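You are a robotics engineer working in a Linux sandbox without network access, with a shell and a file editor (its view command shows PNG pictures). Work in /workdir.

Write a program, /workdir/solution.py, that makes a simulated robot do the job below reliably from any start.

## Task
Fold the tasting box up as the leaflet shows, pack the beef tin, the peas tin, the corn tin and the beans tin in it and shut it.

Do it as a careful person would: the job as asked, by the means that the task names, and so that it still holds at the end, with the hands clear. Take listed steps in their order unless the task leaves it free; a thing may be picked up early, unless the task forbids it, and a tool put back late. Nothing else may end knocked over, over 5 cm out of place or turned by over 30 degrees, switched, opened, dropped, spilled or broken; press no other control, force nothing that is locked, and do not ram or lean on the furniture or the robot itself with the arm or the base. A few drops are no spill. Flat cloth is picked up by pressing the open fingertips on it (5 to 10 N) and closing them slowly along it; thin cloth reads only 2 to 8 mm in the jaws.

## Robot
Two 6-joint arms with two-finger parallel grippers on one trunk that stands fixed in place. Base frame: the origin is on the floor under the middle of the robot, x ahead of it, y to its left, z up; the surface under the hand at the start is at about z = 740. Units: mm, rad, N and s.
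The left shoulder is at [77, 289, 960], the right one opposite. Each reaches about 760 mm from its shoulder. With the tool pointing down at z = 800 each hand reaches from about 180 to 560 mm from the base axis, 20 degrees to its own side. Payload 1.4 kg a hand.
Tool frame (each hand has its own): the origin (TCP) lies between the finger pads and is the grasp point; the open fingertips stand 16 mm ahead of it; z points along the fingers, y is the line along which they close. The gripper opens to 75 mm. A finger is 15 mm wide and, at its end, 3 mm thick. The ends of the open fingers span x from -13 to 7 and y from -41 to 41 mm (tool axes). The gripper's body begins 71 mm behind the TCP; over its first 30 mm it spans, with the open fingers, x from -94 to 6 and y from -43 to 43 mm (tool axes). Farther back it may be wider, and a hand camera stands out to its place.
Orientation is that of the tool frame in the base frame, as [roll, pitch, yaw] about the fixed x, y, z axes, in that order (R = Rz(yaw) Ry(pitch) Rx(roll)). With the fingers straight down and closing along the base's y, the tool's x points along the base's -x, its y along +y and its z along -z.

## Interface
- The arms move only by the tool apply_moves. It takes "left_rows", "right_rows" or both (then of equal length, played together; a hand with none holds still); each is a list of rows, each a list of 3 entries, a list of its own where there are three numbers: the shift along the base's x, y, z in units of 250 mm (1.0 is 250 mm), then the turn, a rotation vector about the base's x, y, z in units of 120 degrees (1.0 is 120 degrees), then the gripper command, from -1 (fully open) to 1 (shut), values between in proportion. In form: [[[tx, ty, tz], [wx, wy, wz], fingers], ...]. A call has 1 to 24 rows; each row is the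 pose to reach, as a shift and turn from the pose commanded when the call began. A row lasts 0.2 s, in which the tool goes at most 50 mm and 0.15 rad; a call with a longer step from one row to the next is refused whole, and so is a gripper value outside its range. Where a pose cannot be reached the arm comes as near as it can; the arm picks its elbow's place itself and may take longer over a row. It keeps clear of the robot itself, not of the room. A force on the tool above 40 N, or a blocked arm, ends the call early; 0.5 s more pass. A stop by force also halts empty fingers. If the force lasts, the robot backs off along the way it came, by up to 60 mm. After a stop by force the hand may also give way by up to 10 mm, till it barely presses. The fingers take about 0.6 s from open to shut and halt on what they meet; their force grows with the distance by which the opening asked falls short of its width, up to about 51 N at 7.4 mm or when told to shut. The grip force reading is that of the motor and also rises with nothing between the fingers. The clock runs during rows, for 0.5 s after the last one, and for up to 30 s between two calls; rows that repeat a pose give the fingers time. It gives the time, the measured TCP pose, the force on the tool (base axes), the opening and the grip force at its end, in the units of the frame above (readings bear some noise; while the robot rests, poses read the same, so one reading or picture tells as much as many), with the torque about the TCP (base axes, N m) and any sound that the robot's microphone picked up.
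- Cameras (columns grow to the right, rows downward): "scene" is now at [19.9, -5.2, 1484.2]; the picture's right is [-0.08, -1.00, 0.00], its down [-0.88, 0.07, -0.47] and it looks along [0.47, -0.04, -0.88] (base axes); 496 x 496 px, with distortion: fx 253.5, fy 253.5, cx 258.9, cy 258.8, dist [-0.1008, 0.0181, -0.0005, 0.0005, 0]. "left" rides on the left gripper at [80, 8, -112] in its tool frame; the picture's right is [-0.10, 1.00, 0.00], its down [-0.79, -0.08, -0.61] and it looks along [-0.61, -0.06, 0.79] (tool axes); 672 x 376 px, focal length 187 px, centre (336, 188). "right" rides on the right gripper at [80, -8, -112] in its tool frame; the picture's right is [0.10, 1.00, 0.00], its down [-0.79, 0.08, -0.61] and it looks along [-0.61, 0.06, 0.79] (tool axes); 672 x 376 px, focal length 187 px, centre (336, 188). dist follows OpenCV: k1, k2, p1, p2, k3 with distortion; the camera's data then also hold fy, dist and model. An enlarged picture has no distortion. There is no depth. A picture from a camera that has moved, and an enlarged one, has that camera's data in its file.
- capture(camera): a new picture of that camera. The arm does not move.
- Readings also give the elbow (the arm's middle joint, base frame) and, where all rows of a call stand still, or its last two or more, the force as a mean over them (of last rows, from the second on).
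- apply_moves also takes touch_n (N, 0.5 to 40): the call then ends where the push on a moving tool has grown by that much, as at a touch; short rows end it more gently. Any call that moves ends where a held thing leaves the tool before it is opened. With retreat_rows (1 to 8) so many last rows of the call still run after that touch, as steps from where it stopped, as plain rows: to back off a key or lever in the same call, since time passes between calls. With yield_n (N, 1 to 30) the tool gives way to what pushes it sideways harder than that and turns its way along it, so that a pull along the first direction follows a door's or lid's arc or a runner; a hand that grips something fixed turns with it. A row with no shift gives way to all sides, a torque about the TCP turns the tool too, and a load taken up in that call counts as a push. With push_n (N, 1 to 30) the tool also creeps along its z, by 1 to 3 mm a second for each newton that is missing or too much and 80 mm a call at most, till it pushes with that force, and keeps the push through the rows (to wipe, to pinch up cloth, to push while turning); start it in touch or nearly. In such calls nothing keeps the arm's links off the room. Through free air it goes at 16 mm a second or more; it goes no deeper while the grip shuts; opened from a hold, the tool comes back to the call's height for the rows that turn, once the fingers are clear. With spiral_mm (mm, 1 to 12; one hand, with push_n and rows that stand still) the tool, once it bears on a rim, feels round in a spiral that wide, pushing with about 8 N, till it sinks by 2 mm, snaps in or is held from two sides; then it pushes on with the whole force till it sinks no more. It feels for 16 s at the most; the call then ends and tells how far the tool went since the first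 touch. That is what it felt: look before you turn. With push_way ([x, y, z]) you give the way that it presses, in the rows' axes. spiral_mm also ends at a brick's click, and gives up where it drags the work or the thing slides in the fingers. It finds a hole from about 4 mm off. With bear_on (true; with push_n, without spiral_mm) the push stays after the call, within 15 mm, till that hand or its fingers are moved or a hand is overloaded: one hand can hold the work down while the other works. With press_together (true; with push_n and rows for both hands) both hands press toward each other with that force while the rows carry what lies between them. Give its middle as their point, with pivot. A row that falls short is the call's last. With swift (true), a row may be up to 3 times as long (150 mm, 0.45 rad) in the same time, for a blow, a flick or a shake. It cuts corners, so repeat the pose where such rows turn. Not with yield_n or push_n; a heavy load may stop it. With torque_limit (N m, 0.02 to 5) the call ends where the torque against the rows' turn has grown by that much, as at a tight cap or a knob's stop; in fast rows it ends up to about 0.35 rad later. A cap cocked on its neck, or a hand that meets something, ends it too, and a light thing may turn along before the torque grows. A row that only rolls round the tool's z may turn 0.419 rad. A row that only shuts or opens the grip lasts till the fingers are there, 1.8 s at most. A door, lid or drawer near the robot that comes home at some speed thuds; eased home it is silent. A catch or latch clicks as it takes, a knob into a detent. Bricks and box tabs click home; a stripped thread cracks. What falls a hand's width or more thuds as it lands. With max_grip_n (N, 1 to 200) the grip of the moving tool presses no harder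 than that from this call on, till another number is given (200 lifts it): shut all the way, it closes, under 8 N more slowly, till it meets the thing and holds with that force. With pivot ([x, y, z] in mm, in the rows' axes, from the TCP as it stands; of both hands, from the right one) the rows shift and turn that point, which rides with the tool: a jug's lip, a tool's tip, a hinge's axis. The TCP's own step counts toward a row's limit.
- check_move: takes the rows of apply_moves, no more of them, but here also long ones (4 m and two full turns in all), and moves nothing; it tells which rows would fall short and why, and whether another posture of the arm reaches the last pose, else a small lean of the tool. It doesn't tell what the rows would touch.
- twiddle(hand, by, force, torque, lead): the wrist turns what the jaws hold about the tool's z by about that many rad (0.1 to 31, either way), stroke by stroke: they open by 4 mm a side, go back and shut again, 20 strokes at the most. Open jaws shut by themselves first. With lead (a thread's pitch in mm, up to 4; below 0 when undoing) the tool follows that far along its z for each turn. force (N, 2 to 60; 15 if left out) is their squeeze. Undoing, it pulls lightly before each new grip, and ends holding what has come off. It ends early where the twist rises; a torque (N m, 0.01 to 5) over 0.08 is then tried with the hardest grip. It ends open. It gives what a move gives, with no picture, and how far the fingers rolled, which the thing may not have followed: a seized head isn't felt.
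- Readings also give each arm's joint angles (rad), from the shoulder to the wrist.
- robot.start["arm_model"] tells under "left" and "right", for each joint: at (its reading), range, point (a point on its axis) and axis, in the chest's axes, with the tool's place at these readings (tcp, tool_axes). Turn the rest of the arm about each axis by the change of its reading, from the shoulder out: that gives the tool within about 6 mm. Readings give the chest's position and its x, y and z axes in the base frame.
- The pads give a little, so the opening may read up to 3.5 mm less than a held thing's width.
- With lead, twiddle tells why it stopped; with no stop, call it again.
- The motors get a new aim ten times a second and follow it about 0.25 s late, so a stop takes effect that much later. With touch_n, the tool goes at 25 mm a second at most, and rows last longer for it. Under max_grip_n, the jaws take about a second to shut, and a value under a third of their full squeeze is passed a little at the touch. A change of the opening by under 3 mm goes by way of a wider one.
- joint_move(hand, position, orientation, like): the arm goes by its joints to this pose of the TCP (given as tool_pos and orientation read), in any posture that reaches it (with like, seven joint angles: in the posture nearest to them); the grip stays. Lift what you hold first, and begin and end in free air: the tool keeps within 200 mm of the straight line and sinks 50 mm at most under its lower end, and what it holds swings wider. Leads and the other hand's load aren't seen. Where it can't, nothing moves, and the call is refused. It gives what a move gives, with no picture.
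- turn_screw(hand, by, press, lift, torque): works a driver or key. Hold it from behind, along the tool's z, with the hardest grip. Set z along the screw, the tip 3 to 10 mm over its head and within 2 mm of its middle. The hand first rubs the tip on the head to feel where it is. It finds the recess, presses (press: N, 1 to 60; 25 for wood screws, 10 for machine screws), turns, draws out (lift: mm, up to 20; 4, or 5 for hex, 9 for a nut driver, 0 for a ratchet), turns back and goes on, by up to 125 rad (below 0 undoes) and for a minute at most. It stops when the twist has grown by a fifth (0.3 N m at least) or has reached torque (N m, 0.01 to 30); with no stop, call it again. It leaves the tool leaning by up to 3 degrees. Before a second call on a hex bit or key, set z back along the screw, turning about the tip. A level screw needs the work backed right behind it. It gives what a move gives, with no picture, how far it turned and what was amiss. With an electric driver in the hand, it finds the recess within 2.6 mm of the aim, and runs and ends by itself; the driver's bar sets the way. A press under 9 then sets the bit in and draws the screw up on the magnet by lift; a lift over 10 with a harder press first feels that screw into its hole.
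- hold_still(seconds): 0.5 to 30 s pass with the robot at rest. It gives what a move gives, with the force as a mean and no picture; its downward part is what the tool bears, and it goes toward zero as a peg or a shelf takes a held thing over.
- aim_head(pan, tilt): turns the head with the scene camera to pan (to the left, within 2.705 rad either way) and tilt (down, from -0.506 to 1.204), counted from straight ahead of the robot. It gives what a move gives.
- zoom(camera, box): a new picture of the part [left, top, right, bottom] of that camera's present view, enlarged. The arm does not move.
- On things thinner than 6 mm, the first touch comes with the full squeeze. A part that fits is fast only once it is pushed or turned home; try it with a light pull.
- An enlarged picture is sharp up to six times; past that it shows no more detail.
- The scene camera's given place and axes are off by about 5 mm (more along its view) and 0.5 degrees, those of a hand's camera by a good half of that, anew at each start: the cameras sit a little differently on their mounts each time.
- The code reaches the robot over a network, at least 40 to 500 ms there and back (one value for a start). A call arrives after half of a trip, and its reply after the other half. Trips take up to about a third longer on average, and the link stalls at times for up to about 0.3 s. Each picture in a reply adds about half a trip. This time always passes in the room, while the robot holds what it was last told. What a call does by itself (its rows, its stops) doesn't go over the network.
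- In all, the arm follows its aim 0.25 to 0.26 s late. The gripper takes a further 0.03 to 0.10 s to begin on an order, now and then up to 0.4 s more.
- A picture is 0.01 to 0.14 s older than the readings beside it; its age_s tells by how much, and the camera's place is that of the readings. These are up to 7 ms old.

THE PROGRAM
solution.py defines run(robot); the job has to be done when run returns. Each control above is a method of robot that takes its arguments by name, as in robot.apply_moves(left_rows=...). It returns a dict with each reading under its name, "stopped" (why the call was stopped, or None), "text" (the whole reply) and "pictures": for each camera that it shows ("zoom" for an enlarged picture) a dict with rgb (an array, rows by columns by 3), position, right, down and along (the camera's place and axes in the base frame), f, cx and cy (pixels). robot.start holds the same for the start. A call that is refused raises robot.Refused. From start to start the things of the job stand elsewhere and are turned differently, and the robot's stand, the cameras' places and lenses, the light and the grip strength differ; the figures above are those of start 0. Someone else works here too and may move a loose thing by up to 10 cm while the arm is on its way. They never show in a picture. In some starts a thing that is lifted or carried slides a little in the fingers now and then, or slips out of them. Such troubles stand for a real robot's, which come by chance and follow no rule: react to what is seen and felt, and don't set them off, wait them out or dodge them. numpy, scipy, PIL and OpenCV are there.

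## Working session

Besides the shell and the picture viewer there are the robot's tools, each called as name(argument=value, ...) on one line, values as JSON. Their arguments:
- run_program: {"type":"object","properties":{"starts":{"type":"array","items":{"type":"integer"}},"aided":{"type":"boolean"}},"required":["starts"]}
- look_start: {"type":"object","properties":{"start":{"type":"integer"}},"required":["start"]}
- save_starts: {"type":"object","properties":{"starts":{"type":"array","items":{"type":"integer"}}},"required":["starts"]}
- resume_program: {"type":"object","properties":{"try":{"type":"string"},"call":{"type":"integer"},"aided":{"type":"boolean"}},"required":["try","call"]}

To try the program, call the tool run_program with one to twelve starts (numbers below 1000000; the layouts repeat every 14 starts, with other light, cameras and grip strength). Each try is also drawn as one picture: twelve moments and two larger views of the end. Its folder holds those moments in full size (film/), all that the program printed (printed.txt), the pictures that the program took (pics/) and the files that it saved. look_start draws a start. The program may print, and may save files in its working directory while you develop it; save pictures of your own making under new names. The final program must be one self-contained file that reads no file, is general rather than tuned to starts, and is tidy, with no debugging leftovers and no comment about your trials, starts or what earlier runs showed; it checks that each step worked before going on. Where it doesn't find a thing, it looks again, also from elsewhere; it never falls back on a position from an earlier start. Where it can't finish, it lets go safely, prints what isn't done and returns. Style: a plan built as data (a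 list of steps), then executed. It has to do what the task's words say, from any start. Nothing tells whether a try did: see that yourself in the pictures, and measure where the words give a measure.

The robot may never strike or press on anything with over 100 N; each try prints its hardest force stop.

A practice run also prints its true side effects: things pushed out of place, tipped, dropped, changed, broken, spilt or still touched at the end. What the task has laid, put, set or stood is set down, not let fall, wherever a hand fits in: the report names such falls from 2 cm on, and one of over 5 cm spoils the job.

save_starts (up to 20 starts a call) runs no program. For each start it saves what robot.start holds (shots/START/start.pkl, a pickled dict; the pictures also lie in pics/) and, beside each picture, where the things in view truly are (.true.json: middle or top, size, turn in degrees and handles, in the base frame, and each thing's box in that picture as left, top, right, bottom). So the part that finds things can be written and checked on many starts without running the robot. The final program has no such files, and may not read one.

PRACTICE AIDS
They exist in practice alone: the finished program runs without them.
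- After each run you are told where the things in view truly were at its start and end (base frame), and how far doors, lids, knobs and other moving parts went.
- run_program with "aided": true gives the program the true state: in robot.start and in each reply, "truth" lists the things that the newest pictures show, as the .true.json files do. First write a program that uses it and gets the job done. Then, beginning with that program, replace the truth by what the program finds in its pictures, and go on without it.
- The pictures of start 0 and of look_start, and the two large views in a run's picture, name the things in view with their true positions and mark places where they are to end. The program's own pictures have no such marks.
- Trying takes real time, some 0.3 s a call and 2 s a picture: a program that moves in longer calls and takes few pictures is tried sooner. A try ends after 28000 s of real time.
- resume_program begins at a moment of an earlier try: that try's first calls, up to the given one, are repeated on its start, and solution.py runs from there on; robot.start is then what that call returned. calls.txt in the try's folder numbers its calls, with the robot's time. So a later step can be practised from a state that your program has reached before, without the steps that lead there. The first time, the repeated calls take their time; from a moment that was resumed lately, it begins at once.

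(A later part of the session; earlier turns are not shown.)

```bash
cd /workdir && wc -l src/*.py && cat src/a_geometry.py src/b_motion.py
```

```text
  208 src/a_geometry.py
  236 src/b_motion.py
  288 src/c_vision.py
  197 src/d_job.py
  477 src/e_skills.py
  199 src/f_pack.py
  137 src/g_plan.py
  131 src/z_dev.py
 1873 total
"""Fold the tasting box, pack the four tins in it and shut it.

Lengths are in mm and angles in degrees unless a name or comment says otherwise.
Box frame: u to the right, v from the front wall to the lid, w up from the table,
with the origin under the middle of the box's floor. Moves are written for the
right hand and mirrored in u for the left.
"""
from collections import namedtuple

import cv2
import numpy as np
from scipy.optimize import least_squares
from scipy.spatial.transform import Rotation, Slerp

HANDS = ("left", "right")
SIGN = {"left": -1, "right": 1}
OTHER = {"left": "right", "right": "left"}
TABLE = 740.0
UP = np.array([0.0, 0.0, 1.0])


class Hitch(Exception):
    """An action did not go as meant; the hands withdraw and the step is looked at again."""


# ---------------------------------------------------------------- geometry

def sin(angle):
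    return np.sin(np.radians(angle))


def cos(angle):
    return np.cos(np.radians(angle))


def norm(vector):
    return float(np.linalg.norm(vector))


def unit(vector):
    return np.asarray(vector, float) / norm(vector)


def spin(axis, radians):
    """Rotation matrix about a unit axis."""
    x, y, z = axis
    k = np.array([[0, -z, y], [z, 0, -x], [-y, x, 0]])
    return np.eye(3) + np.sin(radians) * k + (1 - np.cos(radians)) * k @ k


def yawed(angle):
    return spin(UP, np.radians(angle))


def rotvec(matrix):
    return Rotation.from_matrix(matrix).as_rotvec()


def matrix_of(vector):
    return Rotation.from_rotvec(vector).as_matrix()


def tool_axes(along, spine):
    """Tool axes with z along the fingers and x, the camera's side, as near `spine` as can be."""
    z = unit(along)
    x = unit(spine - z * np.dot(spine, z))
    return np.column_stack([x, np.cross(z, x), z])


def pointing(lean=0, tilt=0):
    """Fingers down, turned by `lean` toward the box's middle and by `tilt` toward +v."""
    return np.array([-sin(lean), cos(lean) * sin(tilt), -cos(lean) * cos(tilt)])


def compass(angle):
    """A level direction in the box frame: 0 is +v, 180 is -v and 270 is +u."""
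    return np.array([-sin(angle), cos(angle), 0.0])


NEAR, OUTWARD = compass(180), compass(270)


class Way(namedtuple("Way", "point axes gap finger", defaults=(0.0, 0))):
    """A pose of a hand in the base frame, with the jaws `gap` apart. `point` is the tip of
    the finger on the tool's +y or -y side (finger 1 or -1), or the middle between the tips."""

    @property
    def tip(self):
        return self.point - self.axes[:, 1] * self.finger * self.gap / 2

    def moved(self, shift):
        return self._replace(point=self.point + shift)

    def raised(self, height):
        return self.moved(UP * height)

    def backed(self, distance):
        return self.moved(-distance * self.axes[:, 2])

    def opened(self, gap):
        return Way(self.tip, self.axes, gap)


# ---------------------------------------------------------------- the box and the tins

CARD = 3.0
Panel = namedtuple("Panel", "parent crease outward outline")


def mirrored(half):
    return half + [(-u, v) for u, v in half[::-1]]


def blank_panels():
    """Each panel of the flat blank: its parent, a point on its crease, the way it
    lies from there and its outline, anticlockwise."""
    panels = {
        "floor": Panel(None, (0, 0), (0, 1), mirrored([(86.5, -74), (86.5, 74)])),
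        "front wall": Panel("floor", (0, -74), (0, -1), mirrored([(87, -121), (87, -74)])),
        "wall top": Panel("front wall", (0, -121), (0, -1), mirrored([(83, -127.6), (83, -121)])),
        "inner wall": Panel("wall top", (0, -127.6), (0, -1),
                            mirrored([(62, -173.5), (80, -171.5), (83, -127.6)])),
        "back wall": Panel("floor", (0, 74), (0, 1), mirrored([(86, 74), (86, 121)])),
        "lid": Panel("back wall", (0, 121), (0, 1), mirrored([(82, 121), (82, 257)])),
        "tuck": Panel("lid", (0, 257), (0, 1), mirrored([(76, 257), (65, 296)])),
    }
    for hand, s in SIGN.items():
        side = hand + " side"
        for name, parent, (u, v), (du, dv), outline in (
            ("side", "floor", (86.5, 0), (1, 0), [(86.5, -71), (133.5, -71), (133.5, 71), (86.5, 71)]),
            ("front ear", side, (110, -70.7), (0, -1),
             [(89, -129.5), (121, -129.5), (131.5, -110), (131.5, -70.7), (89, -70.7)]),
            ("back ear", side, (110, 70.7), (0, 1),
             [(89, 70.7), (131.5, 70.7), (131.5, 104.5), (121, 124), (89, 124)]),
            ("wing", "lid", (82, 190), (1, 0),
             [(82, 126), (89, 126), (97, 130), (105, 139), (113, 152), (120, 167), (120, 236), (82, 250)]),
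        ):
            panels[f"{hand} {name}"] = Panel(parent, (s * u, v), (s * du, dv),
                                             [(s * a, b) for a, b in outline][::s])
    return panels


PANELS = blank_panels()
TRAY = {"front wall": 90, "wall top": 90, "inner wall": 90,
        **{f"{hand} {part}": 90 for hand in HANDS for part in ("side", "front ear")}}
SPRUNG_BACK = {"front wall": 55, "wall top": 45, "inner wall": 32}
SHUT = {"back wall": 89, "lid": 91, "tuck": 88}
BLANK_OUTLINE = np.array(mirrored([
    (30, -171.5), (32, -174.5), (62, -174.5), (64, -171.5), (80, -171.5), (83, -122), (87, -122),
    (89, -129.5), (121, -129.5), (131.5, -110), (131.5, -71), (133.5, -71), (133.5, 71), (131.5, 71),
    (131.5, 104.5), (121, 124), (89, 124), (89, 126), (97, 130), (105, 139), (113, 152), (120, 167),
    (120, 236), (82, 250), (82, 257), (76, 257), (65, 296)]))


class Box:
    """Where the box lies (yaw 0: its lid away from the robot) and how far each crease is folded."""

    def __init__(self, x, y, yaw, angles=None):
        self.pose = np.array([x, y, yaw], float)
        self.angles = dict(angles or dict.fromkeys(list(PANELS)[1:], 0.0))
        self.origin = np.array([x, y, TABLE])
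        self.axes = yawed(yaw - 90)

    def __getitem__(self, crease):
        return self.angles[crease]

    def vector(self, hand, vector):
        return self.axes @ np.multiply(vector, (SIGN[hand], 1, 1))

    def local(self, hand, point):
        return self.axes.T @ (point - self.origin) * (SIGN[hand], 1, 1)

    def way(self, hand, point, along, spine, gap=0.0, finger=None):
        """A Way from box coordinates; `finger` is the direction in which the working finger lies."""
        axes = tool_axes(self.vector(hand, along), self.vector(hand, spine))
        side = 0 if finger is None else int(np.sign(axes[:, 1] @ self.vector(hand, finger)))
        return Way(self.origin + self.vector(hand, point), axes, gap, side)

    def slabs(self):
        """Each panel's outline in the base frame, on its lower and on its upper face."""
        frames, slabs = {None: (self.axes, self.origin)}, {}
        for name, (parent, crease, (du, dv), outline) in PANELS.items():
            fold = spin((dv, -du, 0), np.radians(self.angles.get(name, 0)))
            hinge = np.array([*crease, CARD / 2])
            axes, origin = frames[parent]
            axes, origin = frames[name] = axes @ fold, origin + axes @ (hinge - fold @ hinge)
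            lower = origin + np.array(outline) @ axes[:, :2].T
            slabs[name] = np.array([lower, lower + CARD * axes[:, 2]])
        return slabs


def on_lid(wall, lid, along, off=0):
    """(v, w) of a point `along` the lid from its crease and `off` its inner face."""
    slope = wall + lid
    return (74 + 47 * cos(wall) + along * cos(slope) - off * sin(slope),
            CARD / 2 + 47 * sin(wall) + along * sin(slope) + off * cos(slope))


TIN = np.array([66.0, 52.0, 20.0])
TIN_TOP, TIN_LABEL = np.array([64.0, 50.0, 20.0]), np.array([54.0, 32.0, 20.0])
TIN_CORNERS = np.array([(a, b, c) for c in (-1, 1) for a, b in ((-1, -1), (1, -1), (1, 1), (-1, 1))]) / 2
# Colours as (log red/green, log blue/green), counted from the white table top.
TIN_COLOURS = {"beef tin": (0.75, -0.05), "peas tin": (-0.42, -0.33),
               "corn tin": (0.19, -0.95), "beans tin": (-0.35, 0.38)}
CARD_COLOUR = np.array([0.16, -0.26])
Tin = namedtuple("Tin", "centre axes")


# ---------------------------------------------------------------- the arms

JOINTS = [0, 1, 3, 4, 5, 6]
LEAST_ELBOW = 0.6  # rad; a straighter arm swings off its path
TIP = 16.0
STROKE = 75.0
FULL_GRIP = 200
DOWN = [0, 0, -1]
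HOME = {hand: Way(np.array([250, -SIGN[hand] * 430, TABLE + 180]), tool_axes(DOWN, (-1, 0, 0))) for hand in HANDS}


class Arm:
    """One arm's kinematics. `offsets` (rad), `shift` and `stretch` turn its joint readings into its
    true pose, and `mount` is how its camera truly sits (shift and rotation vector in the tool frame)."""

    def __init__(self, model, chest):
        self.rest = np.array(model["at"])[JOINTS]
        self.limits = np.array(model["range"])[JOINTS].T + [[0.07], [-0.07]]
        self.limits[0, 2] = LEAST_ELBOW
        self.points = np.array(model["point"])[JOINTS] + chest
        self.directions = [unit(axis) for axis in np.array(model["axis"])[JOINTS]]
        self.axes = Rotation.from_matrix(np.transpose(model["tool_axes"])).as_matrix()
        self.tip = np.array(model["tcp"]) + chest + TIP * self.axes[:, 2]
        self.adopt(np.zeros(16))

    def adopt(self, errors):
        self.offsets, self.shift, self.stretch, self.mount = np.split(errors, [6, 9, 10])

    def forward(self, joints, aside=0.0):
        """Place, axes and Jacobian of the point `aside` from the tip along the tool's y."""
        turn, shift, points, directions = np.eye(3), np.zeros(3), [], []
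        for point, direction, angle in zip(self.points, self.directions, joints - self.rest):
            points.append(turn @ point + shift)
            directions.append(turn @ direction)
            step = spin(directions[-1], angle)
            turn, shift = step @ turn, points[-1] + step @ (shift - points[-1])
        tip = turn @ (self.tip + aside * self.axes[:, 1]) + shift
        jacobian = np.vstack([np.cross(directions, tip - np.array(points)).T, np.transpose(directions)])
        return tip, turn @ self.axes, jacobian

    def truly(self, joints, aside=0.0):
        tip, axes, jacobian = self.forward(joints + self.offsets, aside)
        return tip + self.shift + self.stretch * (tip - (400, 0, TABLE)), axes, jacobian

    def inverse(self, way, joints):
        """Joint readings that bring the way's point there, with the tool turned off the way's
        axes by no more than the reach demands; also what is left of the distance and turn."""
        weights = np.array([1, 1, 1, 20, 20, 20])
        for _ in range(60):
            point, axes, jacobian = self.truly(joints, way.finger * way.gap / 2)
            error = np.r_[way.point - point, rotvec(way.axes @ axes.T)] * weights
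            jacobian = jacobian * weights[:, None]
            for _ in range(2):
                step = np.linalg.solve(jacobian.T @ jacobian + 10 * np.eye(6), jacobian.T @ error)
                jacobian[:, np.where(step < 0, joints <= self.limits[0], joints >= self.limits[1])] = 0
            if norm(step) < 2e-4:
                break
            joints = np.clip(joints + step * min(1, 0.3 / np.abs(step).max()), *self.limits)
        return joints, norm(error)

    def posture(self, way):
        seeds = [np.array([0.6, 0.7, 1.6, 0.6, 1.57, roll]) for roll in (-1.2, 1.2)]
        return min((self.inverse(way, seed) for seed in seeds), key=lambda found: found[1])

    def reachable(self, way):
        """The way itself, or the same point with the least turned tool that gets there."""
        joints, _ = self.posture(way)
        return Way(*self.truly(joints)[:2], way.gap), joints

    def corrected(self, way, joints, sign):
        """A read pose as it truly is (sign 1), or a true pose as it will read (sign -1)."""
        pair = self.forward(joints), self.truly(joints)
        (tip0, axes0, _), (tip1, axes1, _) = pair[::sign]
        return Way(way.tip + tip1 - tip0, axes1 @ axes0.T @ way.axes, way.gap)


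class Hands:
    """Moves the fingertips along Ways and keeps track of what each arm was last told."""

    def __init__(self, robot):
        self.robot, self.reply, self.heard = robot, robot.start, []
        chest = np.array(robot.start["chest position"])
        self.arms = {hand: Arm(robot.start["arm_model"][hand], chest) for hand in HANDS}
        self.told, self.aim = {}, {}
        for hand in HANDS:
            self.rebase(hand, min(STROKE, self.reply[hand + "_opening"]))

    def call(self, control, **arguments):
        try:
            reply = getattr(self.robot, control)(**arguments)
        except self.robot.Refused as refusal:
            raise Hitch(f"{control} was refused: {refusal}") from refusal
        if "left_tool_pos" in reply:
            self.reply = reply
        if reply.get("heard"):
            self.heard.append(reply["heard"])
        return reply

    def joints(self, hand):
        return np.array(self.reply[hand + "_joint angles"])[JOINTS]

    def reading(self, hand):
        axes = Rotation.from_euler("xyz", self.reply[hand + "_orientation"]).as_matrix()
        return Way(self.reply[hand + "_tool_pos"] + TIP * axes[:, 2], axes, self.reply[hand + "_opening"])

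    def actual(self, hand):
        return self.arms[hand].corrected(self.reading(hand), self.joints(hand), 1)

    def fingertip(self, hand, way):
        """Where the way's working finger, or the middle between the tips, has got to."""
        now = self.actual(hand)
        return now.point + now.axes[:, 1] * way.finger * now.gap / 2

    def lag(self, hand):
        return self.actual(hand).point - self.aim[hand].point

    def rebase(self, hand, gap=None):
        """Count further moves from where the hand is, after a call that moved its command."""
        gap = self.aim[hand].gap if gap is None else gap
        self.told[hand] = self.reading(hand).opened(gap)
        self.aim[hand] = self.actual(hand).opened(gap)

    def anchor(self, hand):
        """In free air: give the arm its aim anew, as an absolute pose."""
        told = self.told[hand]
        try:
            self.call("joint_move", hand=hand, position=told.backed(TIP).point.tolist(),
                      orientation=Rotation.from_matrix(told.axes).as_euler("xyz").tolist())
        except Hitch:
            aim = self.aim[hand]
            self.rebase(hand)
            self.go(hand, aim, rest=1)

    def rows(self, hand, ways, step):
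        """The ways cut into rows, each as a pair: the true pose and the pose to tell the arm."""
        arm, rows = self.arms[hand], []
        start, joints = self.aim[hand], arm.posture(self.aim[hand])[0]
        for way in ways:
            end, end_joints = arm.reachable(way)
            turns = [start.axes, end.axes]
            if norm(rotvec(end.axes @ start.axes.T)) > 1:
                turns[1:1] = [arm.truly(q)[1] for q in np.linspace(joints, end_joints, 13)[1:-1]]
            sweep = max(norm(rotvec(b @ a.T)) for a, b in zip(turns, turns[1:])) * (len(turns) - 1)
            count = max(1, int(np.ceil(max(norm(end.point - start.point) / step, sweep / 0.12) - 1e-3)))
            turning = Slerp(np.linspace(0, 1, len(turns)), Rotation.from_matrix(turns))
            for share in np.linspace(0, 1, count + 1)[1:]:
                row = Way(start.point + share * (end.point - start.point), turning(share).as_matrix(),
                          start.gap + share * (end.gap - start.gap))
                joints, _ = arm.inverse(row, joints)
                row = Way(*arm.truly(joints)[:2], row.gap)
                rows.append((row, arm.corrected(row, joints, -1)))
            start = end
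        return rows

    def row_of(self, hand, told):
        start = self.told[hand]
        return [((told.backed(TIP).point - start.backed(TIP).point) / 250).tolist(),
                (rotvec(told.axes @ start.axes.T) / np.radians(120)).tolist(),
                float(np.clip(1 - 2 * told.gap / STROKE, -1, 1))]

    def in_reach(self, hand, ways):
        arm = self.arms[hand]
        rows = [self.row_of(hand, arm.corrected(*arm.reachable(way), -1)) for way in ways]
        return hand + " hand would fall short" not in self.call("check_move", **{hand + "_rows": rows})

    def go(self, hand, ways, **options):
        self.move({hand: [ways] if isinstance(ways, Way) else ways}, **options)

    def move(self, ways, step=36, rest=0, slack=35, carrying=False, **options):
        """Take each hand through its ways, `step` a row, and stand for `rest` rows at the end.
        A hand that ends more than `slack` off its aim has been held up."""
        rows = {hand: self.rows(hand, path, step) for hand, path in ways.items()}
        count = max(map(len, rows.values())) + rest
        rows = {hand: part + part[-1:] * (count - len(part)) for hand, part in rows.items()}
        for first in range(0, count, 24):
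            parts = {hand: part[first:first + 24] for hand, part in rows.items()}
            stop = self.call("apply_moves", **options, **{
                hand + "_rows": [self.row_of(hand, told) for _, told in part] for hand, part in parts.items()
            })["stopped"]
            for hand, part in parts.items():
                self.aim[hand], self.told[hand] = part[-1]
            if not stop and all(norm(self.lag(hand)) < slack for hand in ways):
                continue
            for hand in ways:
                self.rebase(hand)
            if carrying or "held thing left" not in (stop or ""):
                raise Hitch(stop or "a hand did not get where it was sent")
            reached = first + int(stop.split("row ")[1].split()[0]) - 1
            remaining = {hand: [aim for aim, _ in part[reached:]] for hand, part in rows.items()}
            return self.move(remaining, step=min(40, 1.3 * step), slack=slack, **options)

    def settle(self, hand, way, sag=(0, 0, 0), **options):
        """Go to the way and make up for the sag; gives the shift of the aim that this took."""
        shift = np.array(sag, float)
        for attempt in range(3):
            self.go(hand, way.moved(shift), rest=1, **options)
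            miss = way.point - self.fingertip(hand, way)
            if np.abs(miss).max() < 1.5 or attempt == 2:
                return shift
            shift = shift + 0.8 * miss

    def approach(self, hand, way, clearance=150, **options):
        """Cross at `clearance` over the table and come straight down to the way."""
        height, here = TABLE + clearance, self.aim[hand]
        above = [pose.raised(height - pose.point[2]) for pose in (here, way) if pose.point[2] < height - 10]
        self.go(hand, above + [way], rest=1, **options)

    def press(self, hand, force, **options):
        """Creep down from just above something till the fingers push on it and sink no more."""
        for _ in range(4):
            height = self.reading(hand).point[2]
            self.go(hand, self.aim[hand], rest=3 if force > 10 else 8, slack=90, push_n=force, push_way=DOWN, **options)
            self.rebase(hand)
            if force > 10 or height - self.reading(hand).point[2] < 5:
                return

    def grip(self, hand, gap, force=FULL_GRIP):
        self.go(hand, self.aim[hand].opened(gap), rest=3, max_grip_n=force)

    def lift(self, hand, height):
        self.go(hand, self.aim[hand].raised(height))
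        self.anchor(hand)

    def parked(self, hand):
        return norm(self.aim[hand].point - HOME[hand].point) < 5

    def park(self, hands=HANDS):
        """Up and out to the sides, where the arms hide nothing from the head."""
        ways = {hand: [here.raised(max(0, TABLE + 140 - here.point[2])), HOME[hand].opened(here.gap)]
                for hand, here in self.aim.items() if hand in hands and not self.parked(hand)}
        if ways:
            self.move(ways, max_grip_n=FULL_GRIP)
        for hand in ways:
            self.anchor(hand)
```

```bash
cd /workdir && cat src/d_job.py
```

```text
# ---------------------------------------------------------------- what the robot knows

# Balls that cover the hand and wrist: middle in the tool frame, counted from the tip, and radius.
HAND_BALLS = [((-10, 25, -20), 30), ((-10, -25, -20), 30), ((-35, 0, -65), 65), ((-45, 0, -110), 75),
              ((85, 0, -140), 40), ((30, 0, -160), 35), ((-44, 0, -180), 55), ((-44, 0, -250), 85)]
# Poses from which a hand's camera sees the blank: tip, lean, tilt and the camera's side.
SURVEY = [((120, 0, 100), 20, 0, 180), ((50, -10, 60), 22, 0, 180), ((0, -70, 80), 0, 0, 130),
          ((90, 45, 60), 0, 0, 180), ((110, 120, 60), 21, 12, 180), ((30, 120, 130), 20, 20, 270),
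          ((30, 50, 120), 20, 45, 270), ((40, 0, 60), 0, 0, 270), ((10, -90, 80), 22, -15, 270),
          ((20, -60, 70), 25, 15, 270), ((20, -130, 60), 0, 18, 260), ((90, -100, 60), 25, 15, 300),
          ((30, -20, 70), 25, 5, 215), ((230, -60, 70), 0, 0, 230), ((250, 20, 80), 0, 0, 275)]


class Eyes:
    """Takes pictures and puts them where the cameras truly are."""

    def __init__(self, hands):
        self.hands, self.whites = hands, {}
        self.head_turn, self.head_shift = np.eye(3), np.zeros(3)
        hands.call("aim_head", pan=0.0, tilt=1.1)
        self.overview = self.capture("scene")

    def capture(self, camera):
        return self.placed(camera, self.hands.call("capture", camera=camera)["pictures"][camera])

    def zoom(self, points, margin):
        """The head's enlarged picture of the part of the table round these points."""
        pixels = self.overview.project(points.reshape(-1, 3))
        low, high = pixels.min(axis=0), pixels.max(axis=0)
        half = (high - low).max() / 2 + margin * self.overview.scale(points.reshape(-1, 3).mean(axis=0))
        size = self.overview.brightness.shape[0]
        half = int(np.clip(half, size / 12, size / 2))
        left, top = np.clip((low + high) / 2 - half, 0, size - 2 * half).astype(int).tolist()
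        reply = self.hands.call("zoom", camera="scene", box=[left, top, left + 2 * half, top + 2 * half])
        return self.placed("scene", reply["pictures"]["zoom"])

    def placed(self, camera, shot):
        picture = Picture(shot)
        picture.colours -= self.whites.setdefault(camera, picture.white())
        if camera == "scene":
            picture.position = self.head_turn @ picture.position + self.head_shift
            picture.axes = self.head_turn @ picture.axes
            self.hide_arms(picture)
        else:
            read = self.hands.reading(camera)
            picture.fixing = read.axes.T @ (picture.position - read.point), read.axes.T @ picture.axes
            picture.joints, picture.read = self.hands.joints(camera), read
            picture.position, picture.axes = self.hand_camera(camera, picture)
        return picture

    def hand_camera(self, hand, picture):
        arm = self.hands.arms[hand]
        tool, turn = arm.corrected(picture.read, picture.joints, 1), matrix_of(arm.mount[3:])
        return (tool.point + tool.axes @ (turn @ picture.fixing[0] + arm.mount[:3]),
                tool.axes @ turn @ picture.fixing[1])

    def hide_arms(self, picture):
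        for hand in HANDS:
            tool = self.hands.actual(hand)
            balls = [(tool.point + tool.axes @ middle, radius) for middle, radius in HAND_BALLS]
            balls += [(middle, 65) for middle in np.linspace(balls[-1][0], self.hands.reply[hand + "_elbow"], 7)]
            for middle, radius in balls:
                cv2.circle(picture.clear, picture.project(middle).astype(int).tolist(),
                           int(radius * picture.scale(middle)), 0, -1)

    def calibrate(self, box, head_view, views):
        """Find the arms' offsets, the camera mounts and head's place that make all views of the
        flat blank agree. Gives the blank's pose and how many views of each hand were used."""
        arms = self.hands.arms
        priors = np.tile(np.r_[0.012, 0.012, 0.012, 0.05, 0.03, 0.02, [12] * 3, 0.012, [2.5] * 3, [0.005] * 3], 2)

        def adopt(values):
            for hand, part in zip(HANDS, np.split(values[3:] * priors, 2)):
                arms[hand].adopt(part)
            return Box(*(box.pose + values[:3]))

        def gap(blank, seen, position, axes, lever):
            turn = blank.axes @ seen[1] @ axes.T
            return np.r_[blank.origin + blank.axes @ seen[0] + turn @ lever - position - lever, 150 * rotvec(turn)]

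        def residuals(values):
            blank = adopt(values)
            gaps = [gap(blank, head_seen, head_view.position, head_view.axes, np.zeros(3)) / [6, 6, 8, 1.3, 1.3, 1.3]]
            for hand, picture, seen in sights:
                position, axes = self.hand_camera(hand, picture)
                gaps.append(gap(blank, seen, position, axes, picture.read.point - position) / 1.1)
            return np.concatenate(gaps + [values[3:]])

        head_seen = camera_over_blank(head_view, box, (16, 8, 4, 3))
        if head_seen is None:
            raise Hitch("the blank's outline is not clear from the head")
        values, blank = np.zeros(3 + len(priors)), box
        for reaches in ((28, 16, 8, 4, 3), (8, 4, 3)):
            sights = []
            for hand, picture in views:
                picture.position, picture.axes = self.hand_camera(hand, picture)
                if (seen := camera_over_blank(picture, blank, reaches)) is not None:
                    sights.append((hand, picture, seen))
            values = least_squares(residuals, values, loss="soft_l1", f_scale=2, max_nfev=15).x
            blank = adopt(values)
        turn = blank.axes @ head_seen[1] @ head_view.axes.T
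        shift = blank.origin + blank.axes @ head_seen[0] - turn @ head_view.position
        self.head_turn, self.head_shift = turn @ self.head_turn, turn @ self.head_shift + shift
        self.overview = self.capture("scene")
        return blank, min(sum(sight[0] == hand for sight in sights) for hand in HANDS)


class Job:
    """The hands, the eyes and what was last seen."""

    def __init__(self, robot):
        self.hands = Hands(robot)
        self.hands.park()
        self.eyes = Eyes(self.hands)
        self.edge = front_edge(self.eyes.overview)
        self.box = search_box(self.eyes.overview, Box(400, 0, 0), 180)
        self.tins, self.notes, self.locked = {}, {}, {}
        self.tolerance = 6

    def box_pictures(self, *boxes, margin=35):
        corners = np.concatenate([slab.reshape(-1, 3) for box in boxes for slab in box.slabs().values()])
        pictures = [self.eyes.zoom(corners, margin)]
        for picture in pictures:
            front = picture.project(np.array([(x, y, TABLE) for x in (60, self.edge + 5) for y in (-400, 400)]))
            cv2.fillConvexPoly(picture.clear, cv2.convexHull(front.astype(np.int32)), 0)
        return pictures

    def side_view(self):
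        """The box from low on its right, where a lid that stands ajar shows against the table."""
        self.hands.approach("right", self.box.way("right", (200, -10, 60), pointing(40), NEAR))
        picture = self.eyes.capture("right")
        self.hands.park()
        table = picture.canvas()
        picture.paint(table, np.array([(x, y, TABLE) for x in (self.edge + 5, 650) for y in (self.box.pose[1] - 150, 560)]))
        picture.clear *= table > 127
        return picture

    def glance(self, shape):
        """The box as it looks while a hand hides much of it and should hold its creases at `shape`."""
        guesses = [self.box, Box(*self.box.pose, {**self.box.angles, **shape})]
        pictures = self.box_pictures(*guesses)
        return max((fit_box(pictures, guess, dict.fromkeys(shape, 0.5)) for guess in guesses), key=lambda found: found[1])[0]

    def see_box(self, shape=None, views=()):
        """Measure the box's pose and the creases in `shape`, which may have come to the angles
        given there. Search for the box if it is not where it was."""
        shape = {crease: angle for crease, angle in (shape or {}).items() if crease not in self.locked}
        shapes = [self.box.angles] + [{**self.box.angles, **shape}] * bool(shape)
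        moved = dict.fromkeys(shape, 0.5)
        if not self.locked:
            moved["back wall"] = 2  # the lid's end may ride up on something flat
        bent = {crease: 5 for crease, angle in self.box.angles.items() if angle and crease not in self.locked}
        for prices in (moved, {**bent, **moved}):
            for search in (False, True):
                guesses = [Box(*self.box.pose, angles) for angles in shapes]
                if search:
                    overview = self.eyes.capture("scene")
                    guesses = [search_box(overview, guess, 60) for guess in guesses]
                pictures = self.box_pictures(*guesses, margin=80 if search else 35) + list(views)
                box, _ = max((fit_box(pictures, guess, prices) for guess in guesses), key=lambda found: found[1])
                if misfit(pictures[0], box) < self.tolerance:
                    self.box = box
                    return box
        raise Hitch("the box is not seen in the shape it should have")

    def tin_pictures(self, missing):
        """Pictures in which to look for the tins that are still missing, the likeliest first."""
        for sign in (1, -1):
            places = [self.tins[name].centre for name in missing if name in self.tins]
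            if places := [place for place in places if sign * place[1] > 0]:
                yield self.eyes.zoom(np.array(places), 110)
        for y in (250, -200):
            yield self.eyes.zoom(np.array([450.0, y, TABLE]), 300)
        for hand in HANDS:
            self.hands.approach(hand, Box(330, 0, 0).way(hand, (260, 0, 150), pointing(), NEAR))
            picture = self.eyes.capture(hand)
            self.hands.park()
            yield picture

    def tin_in(self, picture, name):
        """The tin as the picture shows it, on the table or on the box's floor, or None."""
        tin = lying_tin(picture, name, TABLE)
        if tin is not None and np.all(np.abs(self.box.local("right", tin.centre)[:2]) < (85, 72)):
            return lying_tin(picture, name, TABLE + CARD)
        return tin

    def see_tins(self, names):
        missing = list(names)
        pictures = self.tin_pictures(missing)
        while missing:
            if (picture := next(pictures, None)) is None:
                raise Hitch(f"the {missing[0]} is not to be seen")
            for name in list(missing):
                if (tin := self.tin_in(picture, name)) is not None:
                    self.tins[name] = tin
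                    missing.remove(name)
```

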